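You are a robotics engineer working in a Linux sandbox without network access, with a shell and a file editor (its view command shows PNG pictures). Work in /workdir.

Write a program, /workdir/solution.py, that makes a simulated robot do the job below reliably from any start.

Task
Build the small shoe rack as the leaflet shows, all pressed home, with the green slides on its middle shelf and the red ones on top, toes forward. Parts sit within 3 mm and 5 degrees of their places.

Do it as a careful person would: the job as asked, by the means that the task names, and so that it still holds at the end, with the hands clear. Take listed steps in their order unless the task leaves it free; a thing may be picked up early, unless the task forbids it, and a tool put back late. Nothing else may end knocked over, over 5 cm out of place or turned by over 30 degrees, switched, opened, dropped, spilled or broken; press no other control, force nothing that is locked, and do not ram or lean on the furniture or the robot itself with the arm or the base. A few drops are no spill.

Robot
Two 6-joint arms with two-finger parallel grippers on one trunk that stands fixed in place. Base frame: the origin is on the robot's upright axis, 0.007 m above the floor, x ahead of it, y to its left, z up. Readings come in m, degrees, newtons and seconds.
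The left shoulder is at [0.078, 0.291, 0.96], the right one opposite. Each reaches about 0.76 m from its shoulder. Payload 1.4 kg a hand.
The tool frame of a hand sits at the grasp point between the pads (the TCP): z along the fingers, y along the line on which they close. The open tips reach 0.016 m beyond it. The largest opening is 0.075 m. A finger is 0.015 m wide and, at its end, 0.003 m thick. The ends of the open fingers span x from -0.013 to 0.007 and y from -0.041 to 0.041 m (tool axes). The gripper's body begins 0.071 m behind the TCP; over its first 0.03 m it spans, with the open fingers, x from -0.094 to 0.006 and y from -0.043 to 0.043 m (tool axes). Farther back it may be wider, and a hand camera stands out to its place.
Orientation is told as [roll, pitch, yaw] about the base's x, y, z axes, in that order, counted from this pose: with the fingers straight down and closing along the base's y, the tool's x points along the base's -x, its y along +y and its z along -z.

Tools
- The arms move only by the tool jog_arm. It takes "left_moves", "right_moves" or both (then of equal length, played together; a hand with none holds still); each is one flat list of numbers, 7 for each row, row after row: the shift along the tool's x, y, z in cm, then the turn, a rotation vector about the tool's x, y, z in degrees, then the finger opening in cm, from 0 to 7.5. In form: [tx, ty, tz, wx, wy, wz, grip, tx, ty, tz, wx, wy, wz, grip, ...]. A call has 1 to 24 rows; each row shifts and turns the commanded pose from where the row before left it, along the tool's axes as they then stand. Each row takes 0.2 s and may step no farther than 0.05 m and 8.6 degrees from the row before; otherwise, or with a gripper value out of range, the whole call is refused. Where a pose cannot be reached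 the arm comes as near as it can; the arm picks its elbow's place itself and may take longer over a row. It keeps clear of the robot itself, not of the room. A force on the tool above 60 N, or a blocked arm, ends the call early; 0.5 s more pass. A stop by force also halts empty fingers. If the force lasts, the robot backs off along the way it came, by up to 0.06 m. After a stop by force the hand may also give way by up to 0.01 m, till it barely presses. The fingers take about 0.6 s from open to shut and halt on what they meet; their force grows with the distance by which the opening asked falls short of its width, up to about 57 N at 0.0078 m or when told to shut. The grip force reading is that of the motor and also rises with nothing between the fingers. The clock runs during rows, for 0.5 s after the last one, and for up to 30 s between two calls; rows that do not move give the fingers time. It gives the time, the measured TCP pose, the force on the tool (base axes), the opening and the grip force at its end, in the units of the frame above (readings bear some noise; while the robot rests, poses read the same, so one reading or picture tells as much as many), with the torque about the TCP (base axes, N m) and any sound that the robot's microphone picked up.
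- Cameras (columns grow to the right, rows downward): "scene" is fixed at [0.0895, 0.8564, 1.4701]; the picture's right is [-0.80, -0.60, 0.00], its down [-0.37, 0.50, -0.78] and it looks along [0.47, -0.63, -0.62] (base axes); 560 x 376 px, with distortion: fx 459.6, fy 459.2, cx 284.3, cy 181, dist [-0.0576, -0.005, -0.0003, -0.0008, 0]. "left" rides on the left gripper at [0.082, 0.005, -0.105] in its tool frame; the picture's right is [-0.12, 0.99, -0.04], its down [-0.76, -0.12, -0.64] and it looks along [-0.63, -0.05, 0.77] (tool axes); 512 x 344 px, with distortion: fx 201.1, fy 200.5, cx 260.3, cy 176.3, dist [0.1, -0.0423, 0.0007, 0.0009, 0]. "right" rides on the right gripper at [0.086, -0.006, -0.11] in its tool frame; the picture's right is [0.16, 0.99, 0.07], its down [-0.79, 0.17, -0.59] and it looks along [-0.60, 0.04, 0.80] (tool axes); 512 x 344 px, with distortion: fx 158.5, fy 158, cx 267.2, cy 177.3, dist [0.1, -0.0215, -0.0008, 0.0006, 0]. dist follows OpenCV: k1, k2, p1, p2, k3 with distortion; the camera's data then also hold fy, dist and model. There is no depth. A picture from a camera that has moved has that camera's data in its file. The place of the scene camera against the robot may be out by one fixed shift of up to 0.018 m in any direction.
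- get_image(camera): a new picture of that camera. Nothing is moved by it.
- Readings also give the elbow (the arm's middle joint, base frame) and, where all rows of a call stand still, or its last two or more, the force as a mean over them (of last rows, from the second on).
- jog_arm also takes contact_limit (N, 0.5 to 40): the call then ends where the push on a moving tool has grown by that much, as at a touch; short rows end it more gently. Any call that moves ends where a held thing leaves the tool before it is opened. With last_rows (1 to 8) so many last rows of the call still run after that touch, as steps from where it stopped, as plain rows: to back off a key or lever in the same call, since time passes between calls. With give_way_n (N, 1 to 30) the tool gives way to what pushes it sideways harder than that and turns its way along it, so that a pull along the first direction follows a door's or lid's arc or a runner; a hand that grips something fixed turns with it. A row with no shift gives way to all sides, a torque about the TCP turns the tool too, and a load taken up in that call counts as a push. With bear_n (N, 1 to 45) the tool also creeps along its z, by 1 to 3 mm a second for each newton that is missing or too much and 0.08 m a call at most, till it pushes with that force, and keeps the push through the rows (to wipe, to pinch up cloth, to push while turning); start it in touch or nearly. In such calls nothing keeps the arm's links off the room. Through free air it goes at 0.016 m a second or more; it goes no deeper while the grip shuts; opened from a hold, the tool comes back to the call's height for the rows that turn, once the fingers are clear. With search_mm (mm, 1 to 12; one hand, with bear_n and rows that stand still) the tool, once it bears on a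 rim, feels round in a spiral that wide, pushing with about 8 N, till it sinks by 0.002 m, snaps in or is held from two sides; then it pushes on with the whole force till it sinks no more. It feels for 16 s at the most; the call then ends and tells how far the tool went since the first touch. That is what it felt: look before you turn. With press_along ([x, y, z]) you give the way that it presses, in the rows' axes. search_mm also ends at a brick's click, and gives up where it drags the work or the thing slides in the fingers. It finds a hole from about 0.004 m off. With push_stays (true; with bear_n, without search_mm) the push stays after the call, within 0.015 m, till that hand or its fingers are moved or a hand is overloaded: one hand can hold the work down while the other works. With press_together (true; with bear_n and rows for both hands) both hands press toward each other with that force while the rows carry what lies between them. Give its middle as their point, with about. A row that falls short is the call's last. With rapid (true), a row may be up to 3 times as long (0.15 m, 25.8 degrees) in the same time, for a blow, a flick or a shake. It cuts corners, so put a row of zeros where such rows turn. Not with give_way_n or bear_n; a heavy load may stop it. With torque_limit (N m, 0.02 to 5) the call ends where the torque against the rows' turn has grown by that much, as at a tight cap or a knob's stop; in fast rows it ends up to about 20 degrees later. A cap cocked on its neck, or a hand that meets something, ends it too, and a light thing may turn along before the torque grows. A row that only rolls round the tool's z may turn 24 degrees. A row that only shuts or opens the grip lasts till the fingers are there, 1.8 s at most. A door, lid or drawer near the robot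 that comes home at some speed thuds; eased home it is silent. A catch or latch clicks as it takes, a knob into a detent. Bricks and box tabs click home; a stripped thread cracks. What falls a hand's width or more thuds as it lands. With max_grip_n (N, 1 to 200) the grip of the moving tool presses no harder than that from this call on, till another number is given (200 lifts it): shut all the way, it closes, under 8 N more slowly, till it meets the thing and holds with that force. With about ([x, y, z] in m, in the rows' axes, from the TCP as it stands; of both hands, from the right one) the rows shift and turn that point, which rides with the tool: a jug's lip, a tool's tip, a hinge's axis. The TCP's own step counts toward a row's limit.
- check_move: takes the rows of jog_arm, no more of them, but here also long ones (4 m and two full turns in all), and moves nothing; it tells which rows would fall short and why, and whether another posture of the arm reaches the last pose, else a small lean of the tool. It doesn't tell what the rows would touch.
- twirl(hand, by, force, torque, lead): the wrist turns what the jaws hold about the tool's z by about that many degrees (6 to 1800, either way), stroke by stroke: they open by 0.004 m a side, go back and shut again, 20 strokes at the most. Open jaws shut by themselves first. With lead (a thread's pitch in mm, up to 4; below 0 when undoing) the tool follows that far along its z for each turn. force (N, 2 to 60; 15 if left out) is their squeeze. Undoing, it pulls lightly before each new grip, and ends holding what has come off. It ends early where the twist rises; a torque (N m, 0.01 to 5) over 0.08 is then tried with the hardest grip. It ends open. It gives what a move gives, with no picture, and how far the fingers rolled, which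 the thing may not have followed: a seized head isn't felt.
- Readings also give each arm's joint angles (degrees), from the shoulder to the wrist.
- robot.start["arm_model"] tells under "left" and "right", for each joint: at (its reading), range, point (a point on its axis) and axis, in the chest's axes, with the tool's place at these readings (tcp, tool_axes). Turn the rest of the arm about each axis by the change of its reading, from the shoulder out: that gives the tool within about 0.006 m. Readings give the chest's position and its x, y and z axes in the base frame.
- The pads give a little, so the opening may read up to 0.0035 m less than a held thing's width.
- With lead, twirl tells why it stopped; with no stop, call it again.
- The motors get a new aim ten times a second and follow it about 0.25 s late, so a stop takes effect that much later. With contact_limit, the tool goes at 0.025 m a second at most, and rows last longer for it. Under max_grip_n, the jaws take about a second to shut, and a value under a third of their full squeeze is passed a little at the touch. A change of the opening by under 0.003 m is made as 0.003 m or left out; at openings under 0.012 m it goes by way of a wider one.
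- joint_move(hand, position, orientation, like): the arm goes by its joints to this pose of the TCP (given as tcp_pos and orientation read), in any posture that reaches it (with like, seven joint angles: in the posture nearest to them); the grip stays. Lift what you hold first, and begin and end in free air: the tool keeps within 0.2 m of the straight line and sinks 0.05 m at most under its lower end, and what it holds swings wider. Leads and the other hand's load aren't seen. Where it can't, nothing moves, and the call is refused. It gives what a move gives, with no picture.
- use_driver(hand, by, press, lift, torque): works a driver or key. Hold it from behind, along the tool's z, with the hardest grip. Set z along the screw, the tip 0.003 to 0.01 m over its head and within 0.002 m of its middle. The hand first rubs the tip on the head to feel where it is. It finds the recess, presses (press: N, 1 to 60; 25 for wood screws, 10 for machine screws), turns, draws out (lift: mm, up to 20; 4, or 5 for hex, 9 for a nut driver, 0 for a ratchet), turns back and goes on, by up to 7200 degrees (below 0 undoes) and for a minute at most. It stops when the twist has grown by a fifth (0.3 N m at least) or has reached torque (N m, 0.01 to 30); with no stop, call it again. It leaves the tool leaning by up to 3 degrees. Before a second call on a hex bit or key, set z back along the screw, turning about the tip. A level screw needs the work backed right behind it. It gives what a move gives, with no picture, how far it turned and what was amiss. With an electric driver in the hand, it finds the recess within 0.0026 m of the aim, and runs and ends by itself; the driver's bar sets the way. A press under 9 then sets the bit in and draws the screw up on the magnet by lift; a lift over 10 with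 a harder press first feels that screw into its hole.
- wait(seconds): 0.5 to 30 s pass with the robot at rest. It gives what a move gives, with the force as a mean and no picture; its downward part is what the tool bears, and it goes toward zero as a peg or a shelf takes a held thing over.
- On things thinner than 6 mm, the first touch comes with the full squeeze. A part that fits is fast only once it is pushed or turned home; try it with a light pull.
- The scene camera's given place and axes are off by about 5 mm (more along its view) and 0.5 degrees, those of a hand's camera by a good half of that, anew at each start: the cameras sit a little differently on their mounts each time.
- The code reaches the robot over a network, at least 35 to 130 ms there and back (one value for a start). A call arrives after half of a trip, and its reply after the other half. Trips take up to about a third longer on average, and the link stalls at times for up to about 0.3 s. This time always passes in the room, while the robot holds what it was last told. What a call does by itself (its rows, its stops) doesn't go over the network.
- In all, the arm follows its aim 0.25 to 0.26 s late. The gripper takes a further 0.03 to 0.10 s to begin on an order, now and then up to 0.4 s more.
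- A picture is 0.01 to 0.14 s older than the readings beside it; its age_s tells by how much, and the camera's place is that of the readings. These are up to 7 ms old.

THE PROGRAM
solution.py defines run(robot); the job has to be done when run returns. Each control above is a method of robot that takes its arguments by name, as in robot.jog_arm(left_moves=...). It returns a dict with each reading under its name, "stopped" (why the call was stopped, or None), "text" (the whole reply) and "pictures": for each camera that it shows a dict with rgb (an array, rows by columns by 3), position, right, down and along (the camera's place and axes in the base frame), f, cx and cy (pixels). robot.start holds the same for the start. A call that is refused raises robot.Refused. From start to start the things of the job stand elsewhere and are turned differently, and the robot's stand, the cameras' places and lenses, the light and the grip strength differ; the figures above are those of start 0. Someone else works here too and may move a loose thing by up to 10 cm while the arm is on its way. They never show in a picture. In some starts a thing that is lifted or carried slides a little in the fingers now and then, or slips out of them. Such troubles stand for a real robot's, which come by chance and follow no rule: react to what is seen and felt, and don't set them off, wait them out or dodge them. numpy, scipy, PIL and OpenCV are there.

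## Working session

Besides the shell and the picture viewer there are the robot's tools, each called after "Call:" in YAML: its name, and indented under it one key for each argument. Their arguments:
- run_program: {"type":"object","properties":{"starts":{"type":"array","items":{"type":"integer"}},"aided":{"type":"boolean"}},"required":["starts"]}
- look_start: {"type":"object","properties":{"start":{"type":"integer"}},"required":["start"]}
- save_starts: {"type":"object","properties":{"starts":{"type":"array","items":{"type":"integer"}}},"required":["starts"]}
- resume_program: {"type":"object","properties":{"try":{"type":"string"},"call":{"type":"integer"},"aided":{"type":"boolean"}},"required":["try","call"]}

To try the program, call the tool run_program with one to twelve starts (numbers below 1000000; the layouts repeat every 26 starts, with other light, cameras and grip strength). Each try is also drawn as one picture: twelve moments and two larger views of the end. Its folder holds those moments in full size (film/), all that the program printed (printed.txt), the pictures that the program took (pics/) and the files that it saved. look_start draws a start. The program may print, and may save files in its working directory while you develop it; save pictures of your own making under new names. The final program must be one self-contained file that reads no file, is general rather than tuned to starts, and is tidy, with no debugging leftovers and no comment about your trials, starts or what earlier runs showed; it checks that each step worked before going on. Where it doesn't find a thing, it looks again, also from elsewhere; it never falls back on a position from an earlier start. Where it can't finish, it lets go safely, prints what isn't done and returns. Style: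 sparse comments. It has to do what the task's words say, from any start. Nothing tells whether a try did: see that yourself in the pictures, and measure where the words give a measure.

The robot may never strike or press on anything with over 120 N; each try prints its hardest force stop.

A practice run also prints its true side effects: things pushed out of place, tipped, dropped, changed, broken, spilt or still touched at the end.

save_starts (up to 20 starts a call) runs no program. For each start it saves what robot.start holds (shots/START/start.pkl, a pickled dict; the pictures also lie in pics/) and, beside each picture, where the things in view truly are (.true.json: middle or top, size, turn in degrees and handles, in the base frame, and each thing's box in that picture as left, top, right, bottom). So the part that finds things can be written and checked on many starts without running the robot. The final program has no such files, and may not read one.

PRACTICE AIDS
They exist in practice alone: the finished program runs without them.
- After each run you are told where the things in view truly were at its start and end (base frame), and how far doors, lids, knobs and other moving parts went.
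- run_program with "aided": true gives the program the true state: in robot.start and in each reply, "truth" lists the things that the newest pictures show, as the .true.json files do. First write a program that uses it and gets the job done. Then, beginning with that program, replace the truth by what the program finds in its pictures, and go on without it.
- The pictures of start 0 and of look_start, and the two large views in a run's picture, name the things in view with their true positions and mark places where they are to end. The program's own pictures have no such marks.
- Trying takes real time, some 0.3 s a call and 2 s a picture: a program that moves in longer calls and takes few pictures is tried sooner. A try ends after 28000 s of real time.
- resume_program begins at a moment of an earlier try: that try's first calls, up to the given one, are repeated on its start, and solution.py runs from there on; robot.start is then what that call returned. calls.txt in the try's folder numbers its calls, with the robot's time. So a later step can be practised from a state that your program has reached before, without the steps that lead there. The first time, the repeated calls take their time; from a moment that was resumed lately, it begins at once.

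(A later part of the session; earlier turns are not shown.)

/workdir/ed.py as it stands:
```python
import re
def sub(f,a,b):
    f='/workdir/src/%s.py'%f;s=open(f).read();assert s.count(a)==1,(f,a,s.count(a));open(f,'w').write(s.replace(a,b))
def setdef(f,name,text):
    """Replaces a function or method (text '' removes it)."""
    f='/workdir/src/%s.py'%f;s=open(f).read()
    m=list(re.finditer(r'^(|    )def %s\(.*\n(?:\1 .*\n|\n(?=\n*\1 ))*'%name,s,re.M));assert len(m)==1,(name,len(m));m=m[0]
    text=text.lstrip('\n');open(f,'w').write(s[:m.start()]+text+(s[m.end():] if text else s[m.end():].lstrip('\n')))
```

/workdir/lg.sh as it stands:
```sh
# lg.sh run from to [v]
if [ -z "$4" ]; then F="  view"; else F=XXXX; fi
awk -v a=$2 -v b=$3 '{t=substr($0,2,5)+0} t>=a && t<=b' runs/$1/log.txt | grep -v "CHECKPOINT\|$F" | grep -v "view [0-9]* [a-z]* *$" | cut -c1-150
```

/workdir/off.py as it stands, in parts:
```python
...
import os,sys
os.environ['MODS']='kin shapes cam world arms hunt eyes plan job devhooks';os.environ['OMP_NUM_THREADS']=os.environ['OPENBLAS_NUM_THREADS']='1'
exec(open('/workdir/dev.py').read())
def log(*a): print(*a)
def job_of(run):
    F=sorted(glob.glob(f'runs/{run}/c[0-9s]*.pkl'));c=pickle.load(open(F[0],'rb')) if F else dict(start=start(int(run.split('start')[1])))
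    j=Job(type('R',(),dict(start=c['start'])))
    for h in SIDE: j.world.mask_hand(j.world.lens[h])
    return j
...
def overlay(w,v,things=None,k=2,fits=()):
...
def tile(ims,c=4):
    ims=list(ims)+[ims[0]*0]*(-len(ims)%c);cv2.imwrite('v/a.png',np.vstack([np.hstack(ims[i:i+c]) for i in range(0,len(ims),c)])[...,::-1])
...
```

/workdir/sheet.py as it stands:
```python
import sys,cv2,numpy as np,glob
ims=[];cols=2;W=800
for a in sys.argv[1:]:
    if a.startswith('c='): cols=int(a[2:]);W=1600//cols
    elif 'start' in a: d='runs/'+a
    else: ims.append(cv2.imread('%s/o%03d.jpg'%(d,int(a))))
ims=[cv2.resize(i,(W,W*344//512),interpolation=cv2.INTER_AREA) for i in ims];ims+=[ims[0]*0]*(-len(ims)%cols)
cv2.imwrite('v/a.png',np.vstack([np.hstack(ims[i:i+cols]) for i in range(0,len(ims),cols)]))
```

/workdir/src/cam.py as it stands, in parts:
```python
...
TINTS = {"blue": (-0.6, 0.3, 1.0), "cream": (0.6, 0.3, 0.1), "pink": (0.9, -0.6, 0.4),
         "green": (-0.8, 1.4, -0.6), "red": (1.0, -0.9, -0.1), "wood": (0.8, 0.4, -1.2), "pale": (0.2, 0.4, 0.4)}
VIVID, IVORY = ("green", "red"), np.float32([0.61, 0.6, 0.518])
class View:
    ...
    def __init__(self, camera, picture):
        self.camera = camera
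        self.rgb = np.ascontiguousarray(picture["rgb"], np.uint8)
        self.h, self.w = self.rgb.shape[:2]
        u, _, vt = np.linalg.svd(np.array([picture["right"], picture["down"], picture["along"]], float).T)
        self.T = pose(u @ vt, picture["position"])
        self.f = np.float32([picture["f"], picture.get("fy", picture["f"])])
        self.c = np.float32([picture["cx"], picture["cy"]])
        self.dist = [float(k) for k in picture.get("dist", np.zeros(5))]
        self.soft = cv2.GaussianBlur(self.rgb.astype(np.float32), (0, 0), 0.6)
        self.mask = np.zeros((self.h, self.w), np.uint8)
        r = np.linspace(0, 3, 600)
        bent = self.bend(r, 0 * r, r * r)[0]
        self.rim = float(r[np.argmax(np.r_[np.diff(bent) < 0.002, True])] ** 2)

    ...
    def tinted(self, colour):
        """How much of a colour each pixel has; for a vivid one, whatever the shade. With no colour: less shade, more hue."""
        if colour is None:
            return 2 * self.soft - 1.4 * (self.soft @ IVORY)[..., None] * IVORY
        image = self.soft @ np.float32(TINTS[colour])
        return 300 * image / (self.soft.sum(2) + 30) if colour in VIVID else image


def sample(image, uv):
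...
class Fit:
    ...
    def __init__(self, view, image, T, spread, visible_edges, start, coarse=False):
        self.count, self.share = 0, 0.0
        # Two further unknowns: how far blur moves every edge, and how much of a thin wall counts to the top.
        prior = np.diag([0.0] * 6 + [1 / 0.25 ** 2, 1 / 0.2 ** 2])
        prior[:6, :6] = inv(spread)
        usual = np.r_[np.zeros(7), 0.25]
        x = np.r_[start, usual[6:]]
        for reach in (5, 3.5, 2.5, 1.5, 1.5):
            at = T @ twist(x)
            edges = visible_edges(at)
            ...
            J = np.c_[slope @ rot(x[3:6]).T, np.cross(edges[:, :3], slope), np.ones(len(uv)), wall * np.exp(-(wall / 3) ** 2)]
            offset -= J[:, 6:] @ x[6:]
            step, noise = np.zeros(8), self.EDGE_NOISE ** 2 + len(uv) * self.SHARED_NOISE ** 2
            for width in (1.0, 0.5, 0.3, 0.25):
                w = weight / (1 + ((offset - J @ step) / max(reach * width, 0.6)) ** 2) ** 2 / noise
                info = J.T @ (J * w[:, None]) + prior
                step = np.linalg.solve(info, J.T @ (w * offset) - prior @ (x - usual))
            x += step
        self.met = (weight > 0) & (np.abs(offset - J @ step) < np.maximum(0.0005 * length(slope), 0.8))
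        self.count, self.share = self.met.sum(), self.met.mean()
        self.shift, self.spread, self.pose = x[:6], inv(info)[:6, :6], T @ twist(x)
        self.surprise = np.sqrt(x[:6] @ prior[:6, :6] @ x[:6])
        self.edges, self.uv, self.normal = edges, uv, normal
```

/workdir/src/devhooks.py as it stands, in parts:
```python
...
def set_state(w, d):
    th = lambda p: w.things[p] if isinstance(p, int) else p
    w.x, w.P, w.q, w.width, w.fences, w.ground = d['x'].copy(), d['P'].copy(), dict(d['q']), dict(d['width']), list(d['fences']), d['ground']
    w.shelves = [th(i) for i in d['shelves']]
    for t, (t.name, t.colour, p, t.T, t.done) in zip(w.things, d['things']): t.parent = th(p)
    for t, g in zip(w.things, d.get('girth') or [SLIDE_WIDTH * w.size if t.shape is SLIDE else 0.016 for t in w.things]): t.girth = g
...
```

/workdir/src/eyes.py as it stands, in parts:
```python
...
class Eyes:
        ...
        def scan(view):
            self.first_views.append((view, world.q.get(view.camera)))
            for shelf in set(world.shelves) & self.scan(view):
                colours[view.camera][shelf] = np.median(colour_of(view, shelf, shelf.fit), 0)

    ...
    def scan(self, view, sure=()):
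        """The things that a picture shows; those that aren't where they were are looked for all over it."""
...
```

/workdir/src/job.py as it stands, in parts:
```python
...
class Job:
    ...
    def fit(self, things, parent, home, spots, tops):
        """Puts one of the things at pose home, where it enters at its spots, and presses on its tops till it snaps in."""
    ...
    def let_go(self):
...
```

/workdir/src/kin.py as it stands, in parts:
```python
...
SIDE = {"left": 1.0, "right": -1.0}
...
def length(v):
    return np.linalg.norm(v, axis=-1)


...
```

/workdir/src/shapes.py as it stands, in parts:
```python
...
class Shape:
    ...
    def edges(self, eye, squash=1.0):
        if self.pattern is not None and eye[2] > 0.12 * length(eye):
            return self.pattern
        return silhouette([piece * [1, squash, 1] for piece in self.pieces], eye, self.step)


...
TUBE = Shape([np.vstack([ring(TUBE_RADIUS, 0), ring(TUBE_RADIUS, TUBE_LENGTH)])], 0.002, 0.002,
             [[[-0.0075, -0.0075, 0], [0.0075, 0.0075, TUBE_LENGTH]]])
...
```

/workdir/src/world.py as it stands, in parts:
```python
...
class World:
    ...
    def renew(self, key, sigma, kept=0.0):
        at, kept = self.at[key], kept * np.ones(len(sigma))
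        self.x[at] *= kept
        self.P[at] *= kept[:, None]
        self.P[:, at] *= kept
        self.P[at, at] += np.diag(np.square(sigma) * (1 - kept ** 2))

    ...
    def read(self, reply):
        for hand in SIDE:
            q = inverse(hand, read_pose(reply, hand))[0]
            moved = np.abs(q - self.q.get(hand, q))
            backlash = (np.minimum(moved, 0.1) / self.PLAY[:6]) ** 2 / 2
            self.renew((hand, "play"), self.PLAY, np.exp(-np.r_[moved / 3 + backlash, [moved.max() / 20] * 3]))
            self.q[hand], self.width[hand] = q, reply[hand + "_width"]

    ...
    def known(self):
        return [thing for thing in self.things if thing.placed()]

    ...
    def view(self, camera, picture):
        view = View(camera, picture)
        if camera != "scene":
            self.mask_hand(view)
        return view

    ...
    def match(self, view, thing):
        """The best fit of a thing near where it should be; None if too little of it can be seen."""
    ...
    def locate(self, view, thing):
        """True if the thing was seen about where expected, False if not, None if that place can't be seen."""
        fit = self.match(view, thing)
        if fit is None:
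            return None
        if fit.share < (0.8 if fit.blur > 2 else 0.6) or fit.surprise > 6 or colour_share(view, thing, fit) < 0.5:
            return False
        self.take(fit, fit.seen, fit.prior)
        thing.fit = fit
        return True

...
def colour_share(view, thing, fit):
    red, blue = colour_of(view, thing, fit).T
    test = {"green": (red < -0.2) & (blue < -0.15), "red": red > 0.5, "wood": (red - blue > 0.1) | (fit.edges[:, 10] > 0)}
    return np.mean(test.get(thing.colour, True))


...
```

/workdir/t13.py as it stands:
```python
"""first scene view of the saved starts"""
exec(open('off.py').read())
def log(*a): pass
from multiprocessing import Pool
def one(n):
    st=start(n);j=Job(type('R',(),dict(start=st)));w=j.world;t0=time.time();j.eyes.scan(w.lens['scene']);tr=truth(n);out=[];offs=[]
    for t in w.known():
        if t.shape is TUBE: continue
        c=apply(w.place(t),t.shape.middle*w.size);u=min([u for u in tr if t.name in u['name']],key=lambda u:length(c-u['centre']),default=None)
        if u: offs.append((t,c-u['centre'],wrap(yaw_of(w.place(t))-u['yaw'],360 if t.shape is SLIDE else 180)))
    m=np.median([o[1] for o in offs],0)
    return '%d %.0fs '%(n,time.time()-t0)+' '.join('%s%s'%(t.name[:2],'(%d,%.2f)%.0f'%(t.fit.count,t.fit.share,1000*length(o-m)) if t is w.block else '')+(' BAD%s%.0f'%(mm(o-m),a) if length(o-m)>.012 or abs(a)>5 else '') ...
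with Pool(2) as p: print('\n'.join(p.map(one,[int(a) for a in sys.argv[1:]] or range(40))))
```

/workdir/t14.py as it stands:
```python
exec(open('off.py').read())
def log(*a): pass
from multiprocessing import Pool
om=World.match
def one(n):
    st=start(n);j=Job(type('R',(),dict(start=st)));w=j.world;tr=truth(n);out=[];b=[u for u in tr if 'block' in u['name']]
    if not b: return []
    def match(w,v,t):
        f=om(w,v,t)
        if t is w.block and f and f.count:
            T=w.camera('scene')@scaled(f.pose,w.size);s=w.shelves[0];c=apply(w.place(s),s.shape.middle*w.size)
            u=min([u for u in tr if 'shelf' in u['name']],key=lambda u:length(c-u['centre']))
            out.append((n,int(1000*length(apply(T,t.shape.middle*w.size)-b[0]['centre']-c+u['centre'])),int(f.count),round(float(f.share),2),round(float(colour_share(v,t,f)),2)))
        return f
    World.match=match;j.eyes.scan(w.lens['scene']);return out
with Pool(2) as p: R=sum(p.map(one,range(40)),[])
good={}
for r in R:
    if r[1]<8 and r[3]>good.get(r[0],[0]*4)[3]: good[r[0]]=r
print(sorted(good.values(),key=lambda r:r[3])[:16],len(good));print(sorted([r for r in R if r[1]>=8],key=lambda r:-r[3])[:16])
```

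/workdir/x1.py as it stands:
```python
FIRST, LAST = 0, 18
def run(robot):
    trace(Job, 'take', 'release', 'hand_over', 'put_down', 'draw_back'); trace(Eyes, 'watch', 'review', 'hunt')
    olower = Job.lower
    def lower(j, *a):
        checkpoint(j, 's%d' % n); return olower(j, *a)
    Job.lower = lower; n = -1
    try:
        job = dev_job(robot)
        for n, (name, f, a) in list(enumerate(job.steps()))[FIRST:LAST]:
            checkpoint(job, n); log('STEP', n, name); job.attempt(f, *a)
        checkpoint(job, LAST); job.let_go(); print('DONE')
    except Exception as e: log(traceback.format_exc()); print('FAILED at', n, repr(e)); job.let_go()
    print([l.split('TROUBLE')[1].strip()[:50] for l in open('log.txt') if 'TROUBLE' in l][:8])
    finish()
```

```bash
cd /workdir && cat src/arms.py
```

```text
# ---------------------------------------------------------------- moving the arms

OPEN = 0.075
ASLANT = -tool_axes(*combinations(range(0, 360, 15), (30, 60, 75)))[..., 2]
PARKED = {"left": pose(tool_axes(40, 28), (0.22, 0.43, 1.05)), "right": pose(tool_axes(0, 28), (0.26, -0.31, 1.05))}
RAISED = {hand: pose(tool_axes(5 * side, 72), (0.3, 0.32 * side, 1.28)) for hand, side in SIDE.items()}


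class Trouble(Exception):
    """A step didn't go as it should."""


class Arms:
    """Moves the soft, sticky arms so that the hands truly get where they should."""

    STICKING = np.array([0.1, 0.3, 0.15, 0.6, 0.45, 0.4])
    SCATTER = np.array([0.1, 0.15, 0.25, 0.25, 0.2, 0.2])

    def __init__(self, robot, world):
        self.robot, self.world = robot, world
        self.aim = dict(world.q)
        self.opening = {hand: min(world.width[hand], OPEN) for hand in SIDE}
        self.droop = {hand: np.zeros(6) for hand in SIDE}
        self.force = {hand: np.zeros(3) for hand in SIDE}
        self.snaps, self.stopped, self.reply, self.adrift = 0, None, robot.start, set(SIDE)

    def note(self, reply):
        self.reply = reply
        self.world.read(reply)
        self.force = {hand: np.array(reply[hand + "_contact_force"]) for hand in SIDE}
        self.snaps += sum(line.count("snap") for line in reply["text"].split("\n") if "heard" in line)
        self.stopped = reply["stopped"] or ("out of reach" if "out of reach" in reply["text"] else None)

    def anchor(self, hand):
        """Makes the commanded pose, from which the rows count and which a stop changes, that of the aim."""
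        T = forward(hand, self.aim[hand])[0]
        turn = Rotation.from_matrix(T[:3, :3] @ DOWN_TOOL).as_euler("xyz", degrees=True)
        with contextlib.suppress(self.robot.Refused):
            self.note(self.robot.joint_move(hand=hand, position=T[:3, 3].tolist(), orientation=turn.tolist(),
                                            like=list(self.reply[hand + "_joint angles"])))
            if not self.stopped:
                self.adrift.remove(hand)

    def send(self, paths, pressing=False, **options):
        """Runs the hands' aims through lists of joint angles, a row for each, and lets the arms come to rest."""
        for hand in self.adrift & set(paths):
            self.anchor(hand)
        longest = max(len(path) for path in paths.values()) + 2
        for first in range(0, longest, 24):
            moves, aims = {}, {}
            for hand, path in paths.items():
                q = np.asarray(path)[np.minimum(np.arange(first, min(first + 24, longest)), len(path) - 1)]
                T = forward(hand, np.vstack([self.aim[hand], q]))[0]
                steps = untwist(inv(T[:-1]) @ T[1:])
                rows = np.c_[100 * steps[:, :3], np.degrees(steps[:, 3:]), np.full(len(q), 100 * self.opening[hand])]
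                moves[hand + "_moves"], aims[hand] = rows.ravel().tolist(), q[-1]
            try:
                reply = self.robot.jog_arm(**moves, **options)
            except self.robot.Refused as refusal:
                raise Trouble(f"a move was refused: {refusal}")
            self.aim.update(aims)
            self.note(reply)
            if self.stopped:
                self.adrift = set(SIDE)
                self.aim.update({hand: self.world.q[hand] for hand in paths})
                if pressing:
                    return
                raise Trouble(f"a move ended early: {self.stopped}")

    def paced(self, hand, path, stride):
        """Rows along a path of joint angles, at most stride apart, easing in and out."""
        path = np.vstack([self.aim[hand], path])
        path = np.vstack([np.linspace(a, b, 2 + int(np.abs(b - a).max()))[1:] for a, b in zip(path, path[1:])])
        path = np.vstack([self.aim[hand], path])
        T = forward(hand, path)[0]
        far, turn = gap(T[:-1], T[1:])
        run = np.r_[0, np.cumsum(np.maximum(far / stride, turn / min(8.2, 250 * stride)) + 1e-9)]
        n = int(np.ceil(run[-1] + (1 if run[-1] > 2 else 0)))
        pace = np.r_[0.5, np.ones(n - 2), 0.5] if n > 3 else np.ones(n)
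        at = np.cumsum(pace) / pace.sum() * run[-1]
        return np.stack([np.interp(at, run, joint) for joint in path.T], 1)

    def lead(self, hand, change):
        """How far the aims must lie beyond the joints to move them by this change."""
        return self.droop[hand] + self.STICKING * np.clip(change / 0.1, -1, 1)

    def learn(self, hand, change):
        miss = self.aim[hand] - self.world.q[hand] - self.lead(hand, change)
        self.droop[hand] += np.clip(miss, -0.8, 0.8) * 0.5 * (np.abs(change) > 0.3)

    def relax(self, hand):
        """Takes the pull off the joints, so that they stay put."""
        self.send({hand: self.paced(hand, [self.world.q[hand] + self.droop[hand]], 0.02)})

    def grip(self, hand, opening, force=200):
        self.opening[hand] = opening
        self.send({hand: [self.aim[hand]]}, max_grip_n=force)

    def joints(self, hand, goal):
        q, room = self.world.joints_for(hand, goal)
        if np.min(room) < 0:
            raise Trouble("a pose is out of reach")
        return q

    def glide(self, hand, goal, stride=0.015):
        """A straight move."""
        here, q = self.world.hand(hand), self.world.q[hand]
        path = self.joints(hand, blend(here, goal, np.linspace(0, 1, 2 + int(gap(here, goal)[0] / 0.01))[1:]))
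        leads = self.lead(hand, np.diff(np.vstack([q, path]), axis=0))
        self.send({hand: self.paced(hand, np.vstack([q + leads[0], path + leads]), stride)})

    def approach(self, hand, goal, back, again=False):
        """Draws back and comes to the goal with each joint running one way, so that the last miss can be taken off."""
        q, off = self.joints(hand, np.array([goal, shift(*back) @ goal]))
        if again:
            aim, way, reached = self.approached
            aim = aim + (q - reached) - 0.4 * np.clip(q - reached, -self.SCATTER, self.SCATTER)
        else:
            way = np.where(q > off, 1, -1)
            aim = q + self.lead(hand, way)
        swing = np.maximum(2 * self.STICKING + 2 * self.SCATTER - np.abs(q - off), 0)
        self.send({hand: self.paced(hand, [self.world.q[hand] + off - q, aim + off - q - way * swing, aim + off - q, aim], 0.004)})
        self.approached = aim, way, self.world.q[hand]
        self.learn(hand, way)

    def sink(self, hand, depth):
        """Goes on straight down after an approach."""
        here = self.world.hand(hand)
        change = self.joints(hand, shift(z=-depth) @ here) - self.world.q[hand]
        self.send({hand: self.paced(hand, [self.aim[hand] + change], 0.003)})

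    def press(self, points, most):
        """Hands bear straight down on their points, harder and harder, till something snaps or an aim leads a joint by most."""
        rest = {hand: self.world.q[hand] for hand in points}
        trim = {hand: np.zeros(6) for hand in points}
        for force in (8, 16, 23, 29, 34, 39, 44):
            paths, spent = {}, []
            for hand, q in rest.items():
                lead = trim[hand] + force * 0.7 ** (len(points) - 1) * yielding(hand, q, points[hand])
                share = min(most / np.abs(lead).max(), 1)
                paths[hand] = self.paced(hand, [np.clip(q + share * lead, JOINT_LOW, JOINT_HIGH)], 0.012)
                spent.append(share < 1)
            if self.snaps:
                break
            self.send(paths, pressing=True)
            sunk = max((forward(hand, q)[0] - forward(hand, self.world.q[hand])[0])[2, 3] for hand, q in rest.items())
            if all(spent) or self.stopped or sunk > 0.014 + 0.0006 * force:
                break
            for hand, q in rest.items():
                trim[hand][3:] += 0.7 * (q - self.world.q[hand])[3:]
        for pressing in (True, False):
            if pressing or self.stopped:
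                self.send({hand: self.paced(hand, [q], 0.025) for hand, q in rest.items()}, pressing)

    def room(self, hand, q, obstacles, width=None):
        """Clearance of the arm and what it holds, at each of a stack of joint angles."""
        world, held = self.world, self.world.held(hand)
        centres, radii = world.balls(hand, q, width)
        load = apply(world.hand(hand, q=q), apply(world.relative(held, hand), held.shape.points * world.size) if held else FINGER_GAP)
        centres, radii = np.concatenate([load, centres], -2), np.r_[np.zeros(load.shape[-2]), radii]
        own = self_distance(centres[..., HAND_BALLS, :], radii[HAND_BALLS], centres[..., UPPER_ARM_BALLS, :])
        return np.min([2 * own, clearance(centres, radii, *obstacles[0]), ball_distance(centres, radii, *obstacles[1]) - 0.015], 0)

    def standoff(self, hand, T, least, ways=None):
        """The nearest pose, at least so far off T along one of the ways, that has free air round it."""
        world, steps = self.world, np.arange(17)
        poses = pose(T[:3, :3], T[:3, 3] + np.atleast_2d(way_off(T) if ways is None else ways)[:, None] * steps[:, None] / 100)
        q, room = world.joints_for(hand, poses)
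        width = max(self.opening[hand], world.width[hand])
        clear, passage = (self.room(hand, q, world.obstacles(hand, [world.held(hand)], solid), width) for solid in (True, False))
        cut_off = np.minimum.accumulate(passage, 1) < min(passage[0, 0], 0) - (0.008 if len(poses) == 1 else 0.001)
        beyond_reach = (np.minimum.accumulate(room, 1) < 1) & (steps > 0)
        merit = np.minimum(clear, 0.02) + np.minimum(steps - 100 * least, 0) - 0.5 * cut_off - 99 * beyond_reach - steps / 1e6
        return poses.reshape(-1, 4, 4)[merit.argmax()]

    def back_off(self, hand, least, way=None):
        held = self.world.held(hand)
        self.glide(hand, self.standoff(hand, self.world.hand(hand), least, ASLANT if held and self.world.roofed(held) else way))

    def vias(self, hand, start, goal, scatter):
        """Postures strewn round the straight way, mostly above it."""
        rng, n = self.world.rng, int(400 * scatter)
        poses = forward(hand, start + rng.choice([0, 0, 0.3, 0.5, 0.7, 1, 1], (n, 1)) * (goal - start))[0]
        size = rng.uniform(0.1, scatter, (n, 1))
        poses[:, :3, 3] += size * rng.normal([-0.04, 0, 0.07], 0.06, (n, 3))
        outward = rz(bearing(hand, poses[:, :3, 3]))[..., 1] * rng.normal(-0.1, 0.2, (n, 1))
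        poses[:, :3, :3] = rot(size * (outward + rng.normal(0, 0.3, (n, 1)) * UP)) @ poses[:, :3, :3]
        q, room = inverse(hand, poses)
        return q[room > 5]

    def route(self, hand, goal):
        """Corners of a path in joint angles that keeps clear of everything."""
        world, start = self.world, self.world.q[hand]
        obstacles = world.obstacles(hand, [world.held(hand)])
        width = max(world.width[hand], self.opening[hand])
        A, B = forward(hand, np.array([start, goal]))[0]
        ends = self.room(hand, np.array([start, goal]), obstacles, width) - 0.003

        def shortfall(q):
            T = forward(hand, q)[0]
            needed = np.minimum(np.minimum(ends[0] + 0.25 * gap(T, A)[0], ends[1] + 0.25 * gap(T, B)[0]), 0.022)
            return needed - self.room(hand, q, obstacles, width)

        @functools.cache
        def blocked(a, b):
            return shortfall(np.linspace(a, b, 3 + int(np.abs(np.subtract(a, b)).max() / 2.5))).max()

        for scatter, allowed in ((1.6, 0), (4, 0), (4, 0.006), (1.6, 0.012), (4, 0.012)):
            vias = self.vias(hand, start, goal, scatter)
            nodes = np.vstack([start, goal, vias[shortfall(vias) < allowed][:int(60 * scatter)]])
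            far = effort(nodes[:, None] - nodes) + 10 * (1 - np.eye(len(nodes)))
            nodes = [tuple(node) for node in nodes]
            for i, j in zip(*np.unravel_index(np.argsort(far[0][:, None] + far + far[1], None), far.shape)):
                if all(blocked(nodes[a], nodes[b]) <= allowed for a, b in ((0, i), (j, 1), (i, j))):
                    return [nodes[k] for k in dict.fromkeys([0, i, j, 1])]
        raise Trouble("no clear way for the arm")

    def travel(self, hand, goal, check=None):
        """Goes by a clear way. With a check, it does so in legs and ends, telling False, where the check fails."""
        corners = np.array(self.route(hand, self.joints(hand, goal)))
        change = corners[-1] - corners[-2]
        corners[-1] += self.lead(hand, change)
        rows = self.paced(hand, corners[1:], 0.01)
        for leg in np.array_split(rows, 1 + len(rows) // 24 if check else 1):
            self.send({hand: self.paced(hand, leg, 0.035 if check else 0.045)})
            if check and not check():
                return False
        self.learn(hand, change)
        return True

    def park(self, hand):
        carried = self.world.held(OTHER[hand])
        goal = (RAISED if carried and carried.shape is SHELF else PARKED)[hand]
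        if gap(self.world.hand(hand), goal)[0] > 0.03:
            self.opening[hand] = OPEN
            self.travel(hand, goal)
```

```bash
cd /workdir && python - <<'EOF'
from ed import *
sub('cam','''        self.mask = np.zeros((self.h, self.w), np.uint8)
''','''        self.mask = np.zeros((self.h, self.w), np.uint8)
        self.glare = cv2.erode(np.uint8(np.median(self.soft, 2) > 248), None)
''')
sub('cam','''        image = self.soft @ np.float32(TINTS[colour])
''','''        image = self.soft @ np.float32(TINTS[colour if colour in VIVID or self.glare.mean() < 0.1 else "pale"])
''')
sub('cam','''        self.met = (weight > 0) & (np.abs(offset - J @ step) < np.maximum(0.0005 * length(slope), 0.8))
        self.count, self.share = self.met.sum(), self.met.mean()
''','''        met = (weight > 0) & (np.abs(offset - J @ step) < np.maximum(0.0005 * length(slope), 0.8))
        telling = met | (sample(view.glare, uv) == 0)
        self.edges, self.met, self.washed_out = edges[telling], met[telling], 1 - telling.mean()
        self.count, self.share = met.sum(), met.sum() / (0.9 * telling + 0.1).sum()
        log(uv=(self, uv[telling]))
''')
sub('cam','''        self.edges, self.uv, self.normal = edges, uv, normal
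''','')
sub('cam','self.count, self.share = 0, 0.0','self.count, self.share, self.washed_out = 0, 0.0, 0.0')
sub('world','''colour_share(view, thing, fit) < 0.5:
            return False''','''colour_share(view, thing, fit) < 0.5:
            return None if fit.washed_out > 0.3 else False''')
sub('devhooks','''def log(*a):
''','''def log(*a, uv=None):
    if uv: uv[0].uv = uv[1]; return
''')
s=open('off.py').read().replace('def log(*a): print(*a)','def log(*a,uv=None):\n    if uv: uv[0].uv=uv[1]\n    else: print(*a)');open('off.py','w').write(s)
s=open('x1.py').read().replace("repr(e)); job.let_go()","repr(e)); n >= 0 and job.let_go()");open('x1.py','w').write(s)
EOF
grep -n "def log" *.py
cat > t36.py <<'EOF'
from off import *
run=sys.argv[1]
d=pickle.load(open(f'runs/{run}/v001.pkl','rb'))
j=job_of(run);w=j.world
set_state(w,d['state'])
ims=[]
for n in range(1,19):
    d=pickle.load(open(f'runs/{run}/v{n:03d}.pkl','rb'))
    for h in SIDE:
        if np.abs(d['state']['q'][h]-w.q[h]).max()>1: w.renew((h,'play'),w.PLAY)
    w.q=dict(d['state']['q']);w.width=dict(d['state']['width'])
    v=w.view(d['cam'],d['pic'])
    out=[];fits=[]
    for t in w.known():
        if t.shape is TUBE: continue
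        f=w.match(v,t)
        if f: out.append('%s(%d,%.2f,w%.2f)'%(t.name[:2],f.count,f.share,f.washed_out));fits.append(f)
    seen=j.eyes.scan(v)
    print(n,v.camera,'%.2f'%v.glare.mean(),*out,len(seen))
    if v.camera=='right': ims.append(overlay(w,v,[],fits=fits))
tile(ims[:4],2)
EOF
ls shots | tr '\n' ' '
```

```text
mock.py:5:def log(*a): pass
off.py:5:def log(*a,uv=None):
solution.py:2244:def log(*a):
t11.py:3:def log(*a): pass
t13.py:3:def log(*a): pass
t14.py:2:def log(*a): pass
t15.py:4:def log(*a): pass
0 1 10 11 12 13 14 15 16 17 18 19 2 20 21 22 23 24 25 26 27 28 29 3 30 31 32 33 34 35 36 37 38 39 4 5 6 7 8 9 
```

Call:
save_starts:
  starts: [55]

```text
shots/55: start.pkl, pics/000_scene.true.json, pics/000_right.true.json, pics/000_left.true.json
```

```bash
cd /workdir && sed -i 's/^def log(\*a): pass/def log(*a,**k): pass/' mock.py t11.py t13.py t14.py t15.py && python t36.py 044_start55
```

```text
1 scene 0.02 sh(585,1.00,w0.00) sh(592,1.00,w0.00) tu(654,0.93,w0.00) gr(121,0.95,w0.00) gr(90,0.95,w0.00) re(118,0.97,w0.00) re(111,0.92,w0.00) 8
2 left 0.00 sh(351,1.00,w0.00) sh(418,0.89,w0.00) sh(554,0.94,w0.00) tu(480,0.88,w0.00) gr(72,0.92,w0.00) gr(103,0.86,w0.00) re(63,0.95,w0.00) 7
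3 right 0.30 sh(292,0.80,w0.41) sh(301,0.82,w0.39) gr(94,0.91,w0.12) re(74,0.75,w0.25) 3
4 scene 0.02 sh(573,1.00,w0.00) sh(172,0.99,w0.00) sh(547,0.98,w0.00) tu(652,0.92,w0.00) re(117,0.94,w0.00) 5
5 left 0.00 sh(553,0.98,w0.00) sh(420,0.95,w0.00) gr(77,0.61,w0.00) re(118,0.84,w0.00) 4
6 right 0.35 sh(215,0.87,w0.26) sh(337,0.91,w0.30) sh(431,0.90,w0.15) tu(198,0.65,w0.66) gr(108,0.86,w0.00) gr(53,0.71,w0.17) re(48,0.88,w0.13) 4
7 scene 0.02 sh(295,1.00,w0.00) sh(211,0.99,w0.00) sh(533,0.96,w0.00) tu(649,0.91,w0.00) gr(44,0.96,w0.00) re(119,0.96,w0.00) 6
8 left 0.00 sh(545,1.00,w0.00) sh(529,0.99,w0.00) sh(518,0.99,w0.00) tu(531,0.86,w0.00) gr(75,0.84,w0.00) gr(69,0.91,w0.00) re(94,1.00,w0.00) re(0,0.00,w0.00) 7
9 right 0.56 sh(182,0.66,w0.57) sh(113,0.69,w0.46) gr(63,0.84,w0.14) re(120,0.96,w0.00) 4
10 scene 0.02 sh(585,1.00,w0.00) sh(592,1.00,w0.00) sh(545,0.96,w0.00) tu(657,0.93,w0.00) gr(123,0.98,w0.00) gr(110,0.92,w0.00) re(98,0.90,w0.00) re(101,0.94,w0.00) 8
11 left 0.00 sh(452,1.00,w0.00) sh(447,1.00,w0.00) tu(428,0.57,w0.00) gr(77,0.99,w0.00) re(72,1.00,w0.00) 4
12 right 0.34 sh(34,0.73,w0.63) sh(371,0.82,w0.25) sh(230,0.75,w0.40) tu(205,0.71,w0.55) gr(83,0.72,w0.15) re(0,0.00,w0.00) 5
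13 scene 0.02 sh(586,1.00,w0.00) sh(592,1.00,w0.00) sh(539,0.95,w0.00) tu(659,0.93,w0.00) gr(119,0.94,w0.00) gr(113,0.94,w0.00) re(118,0.94,w0.00) re(95,0.96,w0.00) 8
14 left 0.01 sh(568,0.99,w0.00) sh(365,0.99,w0.00) sh(158,0.95,w0.00) tu(578,0.87,w0.00) gr(59,0.91,w0.00) re(112,0.88,w0.00) re(76,0.95,w0.00) 7
15 right 0.38 sh(0,0.00,w0.95) sh(328,0.78,w0.31) sh(123,0.64,w0.67) tu(165,0.63,w0.68) gr(67,0.62,w0.20) re(0,0.00,w0.00) 4
16 scene 0.02 sh(584,1.00,w0.00) sh(592,1.00,w0.00) sh(540,0.95,w0.00) tu(650,0.92,w0.00) gr(122,0.97,w0.00) gr(105,0.88,w0.00) re(101,0.92,w0.00) re(96,0.93,w0.00) 8
17 left 0.06 0
18 right 0.37 sh(13,0.43,w0.78) sh(345,0.79,w0.28) sh(181,0.73,w0.54) tu(178,0.64,w0.65) gr(75,0.67,w0.17) re(0,0.00,w0.00) 4
```

View /workdir/v/a.png

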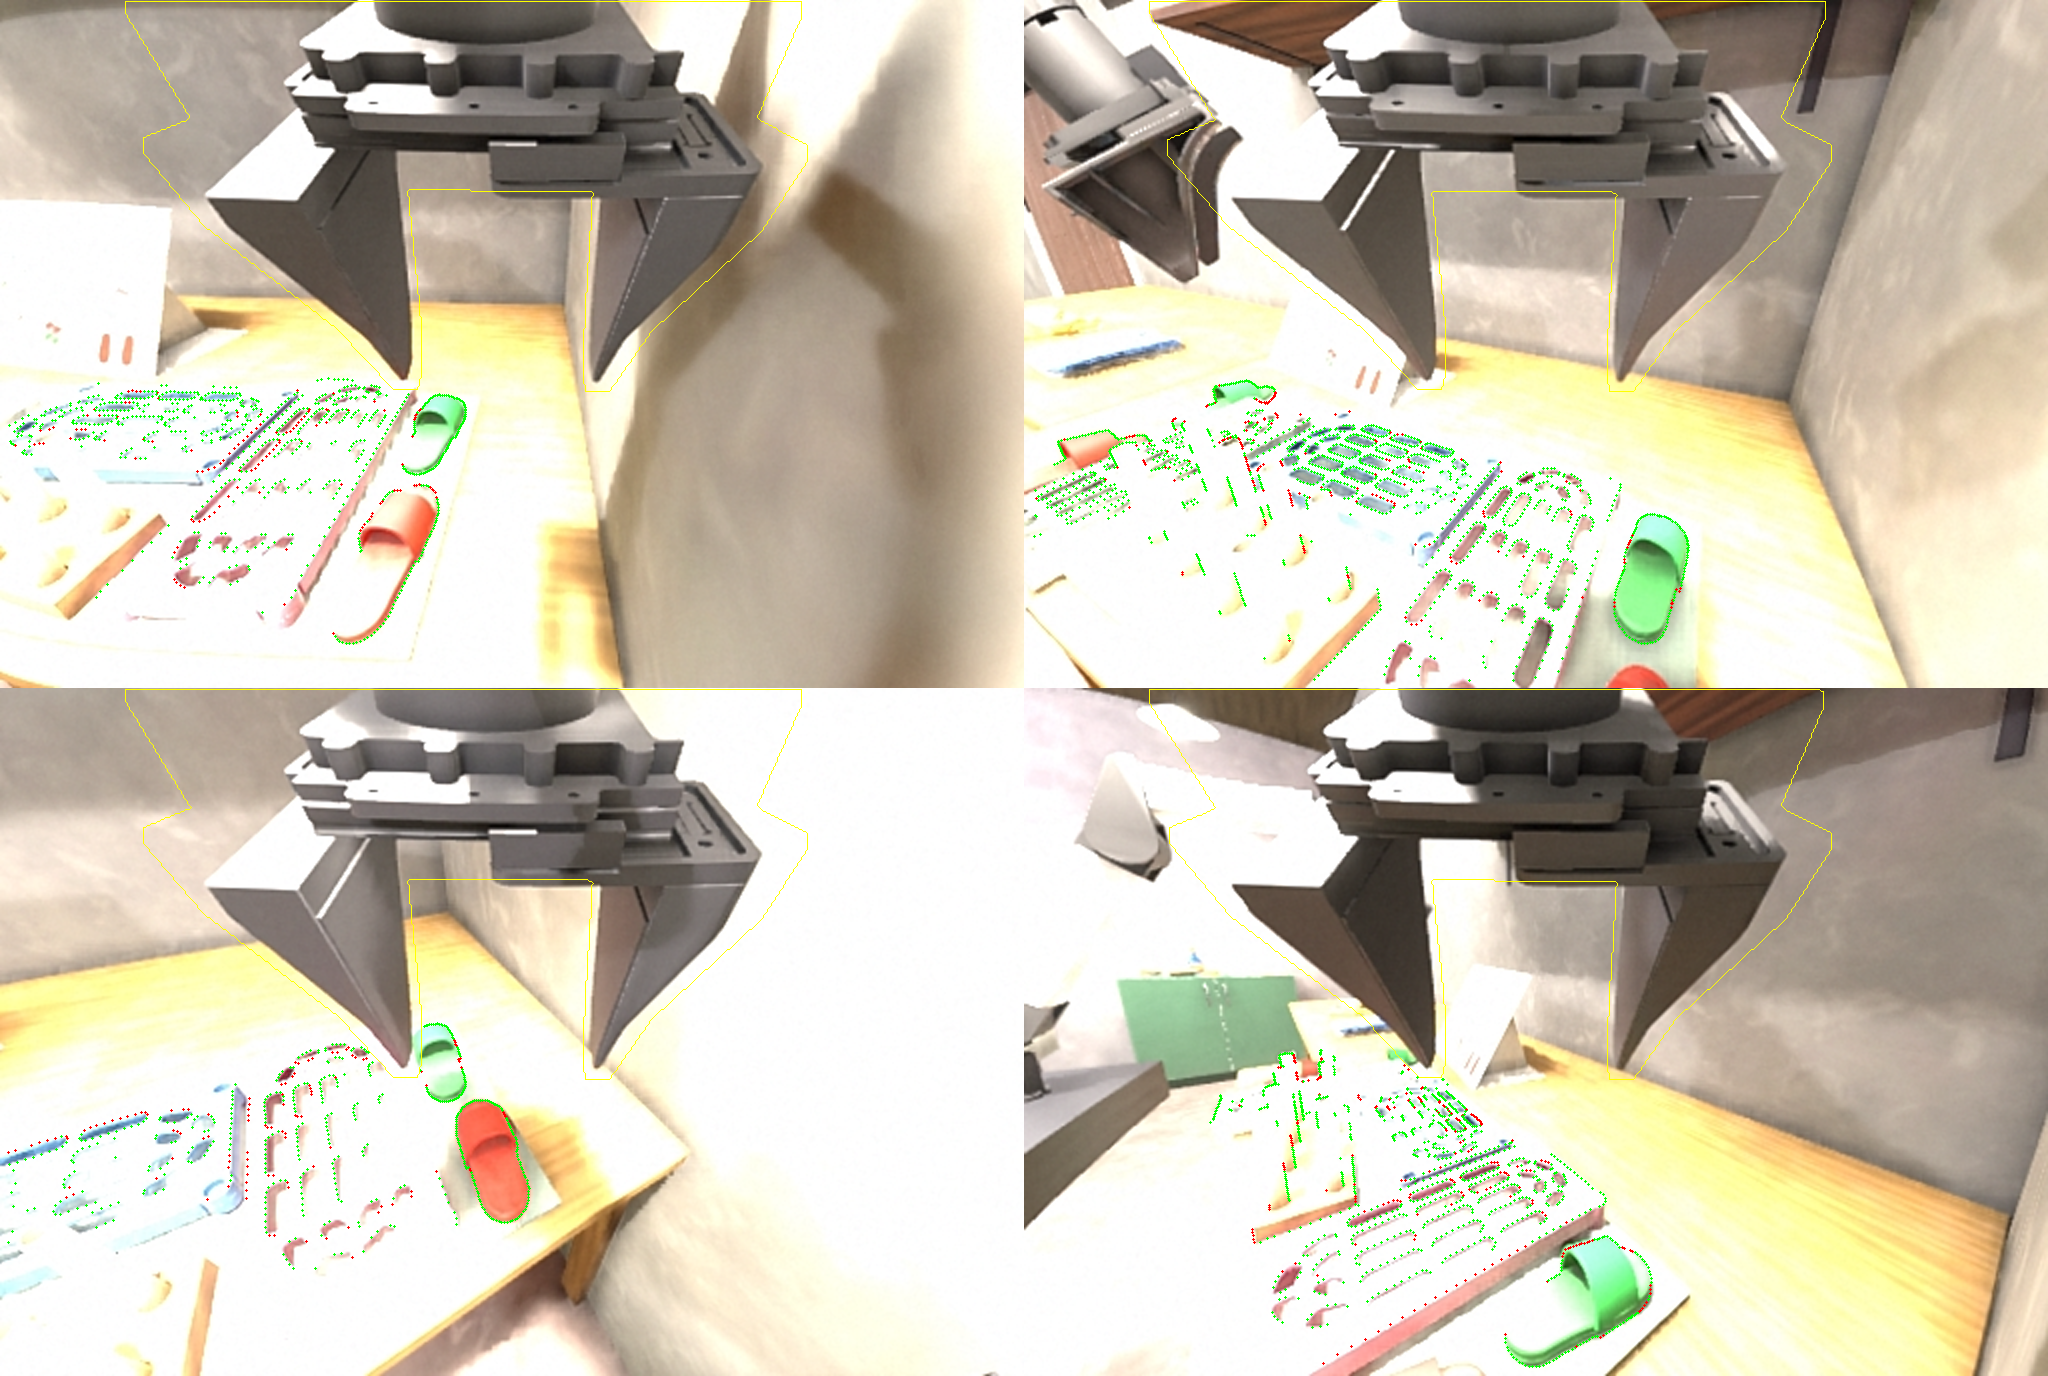

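```bash
cd /workdir && grep -n "STEP\|TROUBLE\|slide off" runs/044_start45/log.txt | cut -c1-120; cat runs/044_start45/printed.txt | tail -8
```

```text
12:[   29 #17] STEP 0 a tube on the blue shelf
49:[   88 #61] STEP 1 a tube on the blue shelf
97:[  158 #117] STEP 2 a tube on the blue shelf
134:[  212 #163] STEP 3 a tube on the blue shelf
173:[  269 #208] STEP 4 the cream shelf
232:[  373 #284] STEP 5 a green slide
275:[  433 #332] slide off [ 1.7 -1.4 -0.6] [-0.18 -0.02  1.74]
276:[  433 #332] TROUBLE the green slide lies off its place
317:[  491 #381] slide off [ 1.7 -0.1 -0.3] [-0.02  0.06  1.73]
319:[  491 #381] STEP 6 a green slide
366:[  566 #437] slide off [-0.1  0.9 -0.2] [ 0.06 -0.13 -0.86]
368:[  566 #437] STEP 7 a tube on the cream shelf
407:[  625 #483] TROUBLE the tube isn't in its socket
438:[  668 #520] TROUBLE the tube isn't in its socket
479:[  720 #567] STEP 8 a tube on the cream shelf
516:[  774 #610] STEP 9 a tube on the cream shelf
550:[  827 #652] STEP 10 a tube on the cream shelf
587:[  881 #698] STEP 11 the check of a green slide
592:[  886 #702] slide off [ 1.3 -0.4 -0.4] [ 0.27 -0.03  1.56]
594:[  886 #702] STEP 12 the check of a green slide
599:[  892 #706] slide off [-0.1  1.4 -0.1] [ 0.3  -0.16 -1.16]
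601:[  892 #706] STEP 13 the pink shelf
665:[ 1005 #791] STEP 14 a red slide
700:[ 1080 #830] TROUBLE the red slide isn't seen where it should be
753:[ 1182 #895] slide off [ 0.7  0.3 -0.1] [ 0.05  0.15 -0.09]
755:[ 1182 #895] STEP 15 a red slide
804:[ 1277 #955] slide off [ 0.1 -0.5 -0.2] [ 0.08 -0.    0.28]
806:[ 1277 #955] STEP 16 the check of a red slide
811:[ 1282 #959] slide off [ 0.7  0.7 -0. ] [ 0.04 -0.01 -0.24]
813:[ 1282 #959] STEP 17 the check of a red slide
818:[ 1285 #963] slide off [ 0.2 -0.5 -0.2] [ 0.08 -0.06  0.34]
DONE
['the green slide lies off its place', "the tube isn't in its socket", "the tube isn't in its socket", "the red slide isn't seen where it should be"]
cpu 166 MB 422
```

View /workdir/runs/044_start45/film.png

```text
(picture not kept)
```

```bash
cd /workdir && bash lg.sh 044_start45 892 1085 v; python - <<'EOF'
import pickle,glob,numpy as np
last=None
for f in sorted(glob.glob('/workdir/runs/044_start45/v*.pkl')):
    d=pickle.load(open(f,'rb'))
    for t in d['truth']:
        if 'blue shelf' in t['name']:
            c=np.array(t['centre'])
            if last is None or np.abs(c-last).max()>0.0015: print(f[-8:],round(d['t']),d['call'],c,t['yaw']);last=c
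EOF
```

```text
[  892 #706]   view 350 left bl0(378,0.85,0.7) cr2(258,0.91,0.7) pi1(216,0.97,0.6) gr4(85,0.91,0.9)
[  892 #706]   view 351 right bl0(129,0.88,0.3) cr2(113,0.67,0.1) pi1(459,1.00,0.3) gr4(84,0.82,0.7)
[  892 #706]   view 352 scene cr2(150,0.96,0.1) pi1(114,1.00,0.1) gr4(62,0.91,0.5)
[  892 #706] slide off [-0.1  1.4 -0.1] [ 0.3  -0.16 -1.16]
[  892 #706] STEP 13 the pink shelf
[  897 #707] > take right pink shelf1 tilt 15
[  901 #710]   view 353 right bl0(263,0.87,0.8) pi1(420,0.97,1.6)
[  901 #710]   view 354 scene bl0(95,1.00,0.2) cr2(311,0.97,0.0) pi1(431,1.00,0.2)
[  903 #713]   view 355 right bl0(252,0.86,0.5) pi1(397,0.95,0.9)
[  903 #713]   view 356 scene bl0(95,1.00,0.1) cr2(307,0.96,0.1) pi1(429,1.00,0.3)
[  905 #716]   view 357 right bl0(201,0.82,0.7) pi1(349,0.95,1.0)
[  905 #716]   view 358 scene bl0(95,1.00,0.2) cr2(307,0.96,0.0) pi1(424,1.00,0.1)
[  905 #716] grip miss [-1.5 -1.5 -0.4] [-0.27 -0.46  0.11] nudge 0.0 26.0
[  909 #718] width 0.0126 0.013542678998105628
[  913 #720] > hand_over right 
[  917 #723]   view 359 right pi1(302,0.86,0.8)
[  917 #723]   view 360 scene bl0(94,0.99,0.1) cr2(301,0.94,0.1) pi1(395,1.00,1.2)
[  917 #723] slip [-0.2  0.2 -0.2] [ 0.24 -0.05 -0.04]
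[  917 #723] > take left pink shelf1 tilt 90
[  923 #727]   view 361 left !pi1(85,0.75,0.8) pi1(96,0.83,1.1)
[  923 #727]   view 362 right pi1(311,0.89,0.4) pi1(301,0.85,3.8)
[  923 #727]   view 363 scene cr2(269,0.98,0.1) pi1(395,1.00,0.5) pi1(393,0.99,1.4)
[  925 #731]   view 364 left !pi1(18,0.25,1.7) pi1(116,0.91,0.6) pi1(79,0.87,1.2)
[  925 #731]   view 365 right pi1(314,0.90,0.4) pi1(262,0.75,1.4) pi1(305,0.86,3.5)
[  925 #731]   view 366 scene cr2(275,0.98,0.0) pi1(395,1.00,0.4) pi1(392,0.99,0.6) pi1(396,1.00,1.8)
[  928 #735]   view 368 right pi1(275,0.81,1.1)
[  928 #735]   view 369 scene cr2(267,0.97,0.1) pi1(382,1.00,0.3)
[  928 #735] grip miss [-2.1 -4.1  1.8] [-0.13 -0.05 -0.61] nudge 0.0 40.0
[  932 #737] width 0.0193 0.017181445142030533
[  932 #737] > release right
[  941 #744]   view 370 left pi1(67,0.91,2.1)
[  941 #744]   view 371 scene cr2(221,0.97,0.1) pi1(367,0.85,2.2)
[  941 #744] slip [ 0.1 -0.1 -1.5] [-1.3  -0.28  0.02]
[  944 #747]   view 372 left !bl0(0,0.00,0.0) cr2(180,0.90,0.9) pi1(71,1.00,0.5)
[  944 #747]   view 373 scene pi1(375,0.65,0.5)
[  944 #747] slip [ 0.4 -0.2 -2. ] [-1.34 -0.33  0.17]
[  944 #747] > watch right  
[  947 #751]   view 374 right bl0(174,0.90,0.9) cr2(128,0.73,0.5) pi1(341,0.81,2.3)
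[  947 #751]   view 375 left bl0(58,0.81,1.2) cr2(181,0.91,0.4)
[  947 #751]   view 376 scene pi1(543,0.94,1.0)
[  951 #755]   view 377 left bl0(76,0.86,0.8) cr2(156,0.90,0.7)
[  951 #755]   view 378 right bl0(176,0.93,0.5) cr2(118,0.73,0.3) pi1(402,0.87,0.7)
[  951 #755] seen [-2.1  0.7  3.2] [-0.9  0.4  1.4] [-2.2  0.1  3.8] [-1.  -0.2  2. ] [-0.6 -0.1  0.1] aim [0. 0.]
[  954 #758]   view 379 left bl0(68,0.86,0.7) cr2(162,0.94,0.3)
[  954 #758]   view 380 right bl0(175,0.93,0.3) cr2(118,0.71,0.2) pi1(401,0.88,0.4)
[  954 #758] seen [-0.1  0.2  4. ] [0.3 0.1 4.5] [-0.1  0.1  5.1] [ 0.2 -0.   5.6] [-1.4 -0.5  0.8] aim [0. 0.]
[  956 #761]   view 381 left bl0(83,0.87,0.5) cr2(155,0.92,0.6)
[  956 #761]   view 382 right bl0(173,0.91,0.2) cr2(121,0.76,0.3) pi1(414,0.89,0.4)
[  956 #761] seen [-0.2  1.2 -3.6] [-0.2  1.2 -2.5] [-0.2  1.2 -3.5] [-0.2  1.2 -2.5] [ 1.4 -2.6  0.6] aim [0. 0.]
[  959 #764]   view 383 left bl0(106,0.88,0.9) cr2(146,0.88,0.5)
[  959 #764]   view 384 right bl0(173,0.92,0.2) cr2(104,0.70,0.2) pi1(429,0.90,0.2)
[  959 #764] seen [-0.2  0.8 -9.4] [ 0.1  0.7 -9.4] [-0.2  0.7 -9.3] [ 0.1  0.6 -9.4] [ 0.  -2.   0.4] aim [0. 0.]
[  959 #764] > release left
[  973 #770] push left 71.98303694667844 [0.003 0.    0.016]
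[  977 #773]   view 385 left !pi1(58,0.60,0.9)
[  977 #773]   view 386 scene bl0(91,0.97,0.4) cr2(65,0.87,0.3) pi1(506,0.91,0.5)
[  983 #776]   view 387 left !pi1(76,0.49,3.4) !pi1(75,0.50,3.7) pi1(81,0.61,3.8)
[  986 #778]   view 388 left !pi1(69,0.52,1.9) !pi1(69,0.52,1.9) !pi1(75,0.45,1.6) !pi1(73,0.43,2.0)
[  986 #778] push miss [-0.3 -1.3 -0.2] [ 0.05 -0.34 -0.09]
[  988 #779] push right 30.131015988699573 [0.003 0.    0.016]
[  990 #782]   view 389 right cr2(62,0.81,2.7) !pi1(280,0.52,2.7)
[  990 #782]   view 390 scene bl0(89,0.98,1.2) pi1(289,0.83,1.6)
[  995 #785]   view 391 right cr2(72,0.89,0.7) !pi1(259,0.52,1.8)
[  995 #785] push miss [ 0.  -0.1  0.1] [-0.01  0.05 -0.  ]
[ 1000 #787] ROBOT None ['heard: snap']
[ 1005 #791] STEP 14 a red slide
[ 1009 #792] > take left red slide7 tilt 53
[ 1013 #795]   view 392 left re7(83,0.93,0.8)
[ 1013 #795]   view 393 scene bl0(94,0.99,0.8) cr2(68,0.88,0.5) pi1(531,0.90,0.3) re7(54,0.98,0.5)
[ 1015 #798]   view 394 left re7(73,0.91,0.8)
[ 1015 #798]   view 395 scene bl0(93,0.99,0.3) cr2(66,0.88,0.2) pi1(534,0.90,0.1) re7(50,1.00,0.1)
[ 1018 #801]   view 396 left !bl0(54,0.57,0.7) re7(46,0.75,2.2)
[ 1018 #801]   view 397 scene bl0(93,0.99,0.2) cr2(63,0.84,0.2) pi1(533,0.90,0.1) re7(57,0.90,0.4)
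[ 1018 #801] grip miss [0.1 2.4 1. ] [0.   0.3  0.13] nudge 0.0 75.0
[ 1023 #803] width 0.0409 0.05657941589217885
[ 1028 #806]   view 398 left bl0(98,0.97,0.6) !re7(12,0.38,2.1) !re7(23,0.56,2.1) re7(26,0.65,1.1) !re7(30,0.68,0.7)
[ 1028 #806] slip [ 2.7 -0.3 -4.4] [ 1.54 -5.3   3.73]
[ 1028 #806] > put_down left 
[ 1033 #808]   view 399 left !re7(5,0.12,0.4) !re7(18,0.46,2.3) re7(26,0.65,2.0) !re7(23,0.53,1.7)
[ 1033 #808] slip [8.3 1.4 0.5] [-4.22  9.09  7.36]
[ 1040 #810]   view 400 left !re7(18,0.45,1.5) !re7(22,0.50,0.9) !re7(22,0.58,0.3) !re7(25,0.54,1.2)
[ 1040 #810] slip [ 0.  0. -0.] [ 0. -0. -0.]
[ 1042 #812]   view 401 left pi1(219,0.99,1.7) !re7(21,0.54,1.6) !re7(21,0.40,3.6) !re7(22,0.49,1.3) !re7(32,0.65,2.0)
[ 1042 #812] slip [ 0.  0. -0.] [ 0. -0. -0.]
[ 1045 #814]   view 402 left !pi1(79,0.17,0.3) !re7(8,0.19,1.3) !re7(19,0.51,2.9) re7(30,0.64,3.4) !re7(28,0.65,2.0)
[ 1045 #814] slip [ 15.9   1.5 -10. ] [-6.54 -6.    6.92]
[ 1047 #816]   view 403 left !pi1(62,0.16,1.6) !re7(18,0.37,1.0) !re7(24,0.55,1.4) re7(31,0.63,1.9) !re7(29,0.59,1.2)
[ 1047 #816] slip [ 0.5  1.  -9.4] [ 5.82 -3.41 -3.61]
[ 1047 #816] > put_down left 
[ 1055 #818]   view 404 left !re7(28,0.56,0.2) !re7(25,0.50,0.5) re7(32,0.68,1.3) !re7(30,0.62,0.8)
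[ 1055 #818] slip [ 4.9 -0.8  4.7] [0.96 6.63 1.09]
[ 1055 #818] > put_down left 
[ 1060 #820]   view 405 left re7(30,0.62,0.4)
[ 1060 #820] slip [0.1 0.2 0.3] [-0.17  0.07 -0.1 ]
[ 1062 #822]   view 406 left !re7(19,0.40,0.7) re7(31,0.69,1.1) re7(30,0.64,1.4) !re7(27,0.59,0.8)
[ 1062 #822] slip [ 1.6  0.4 -0.2] [ 0.2   1.82 -1.85]
[ 1065 #823] > release left
[ 1075 #827] > take right red slide7 tilt 49
[ 1080 #830]   view 407 right !re7(0,0.00,0.0) !re7(0,0.00,0.0) !re7(0,0.00,0.0) !re7(0,0.00,0.0)
[ 1080 #830]   view 408 scene !bl0(13,0.14,0.2) !cr2(5,0.07,0.2) !pi1(56,0.09,0.1)
[ 1080 #830] TROUBLE the red slide isn't seen where it should be
[ 1080 #830] > draw_back
[ 1083 #832] > review
v001.pkl 13 5 [ 0.501 -0.133  0.758] -105.0
v059.pkl 163 120 [ 0.504 -0.136  0.758] -105.0
v080.pkl 218 166 [ 0.504 -0.134  0.758] -105.0
v402.pkl 1045 814 [ 0.477 -0.191  0.758] -93.0
v403.pkl 1047 816 [ 0.479 -0.197  0.758] -94.0
```

```bash
cd /workdir && python sheet.py c=3 044_start45 396 398 399 400 401 402
```

```text
(no output)
```

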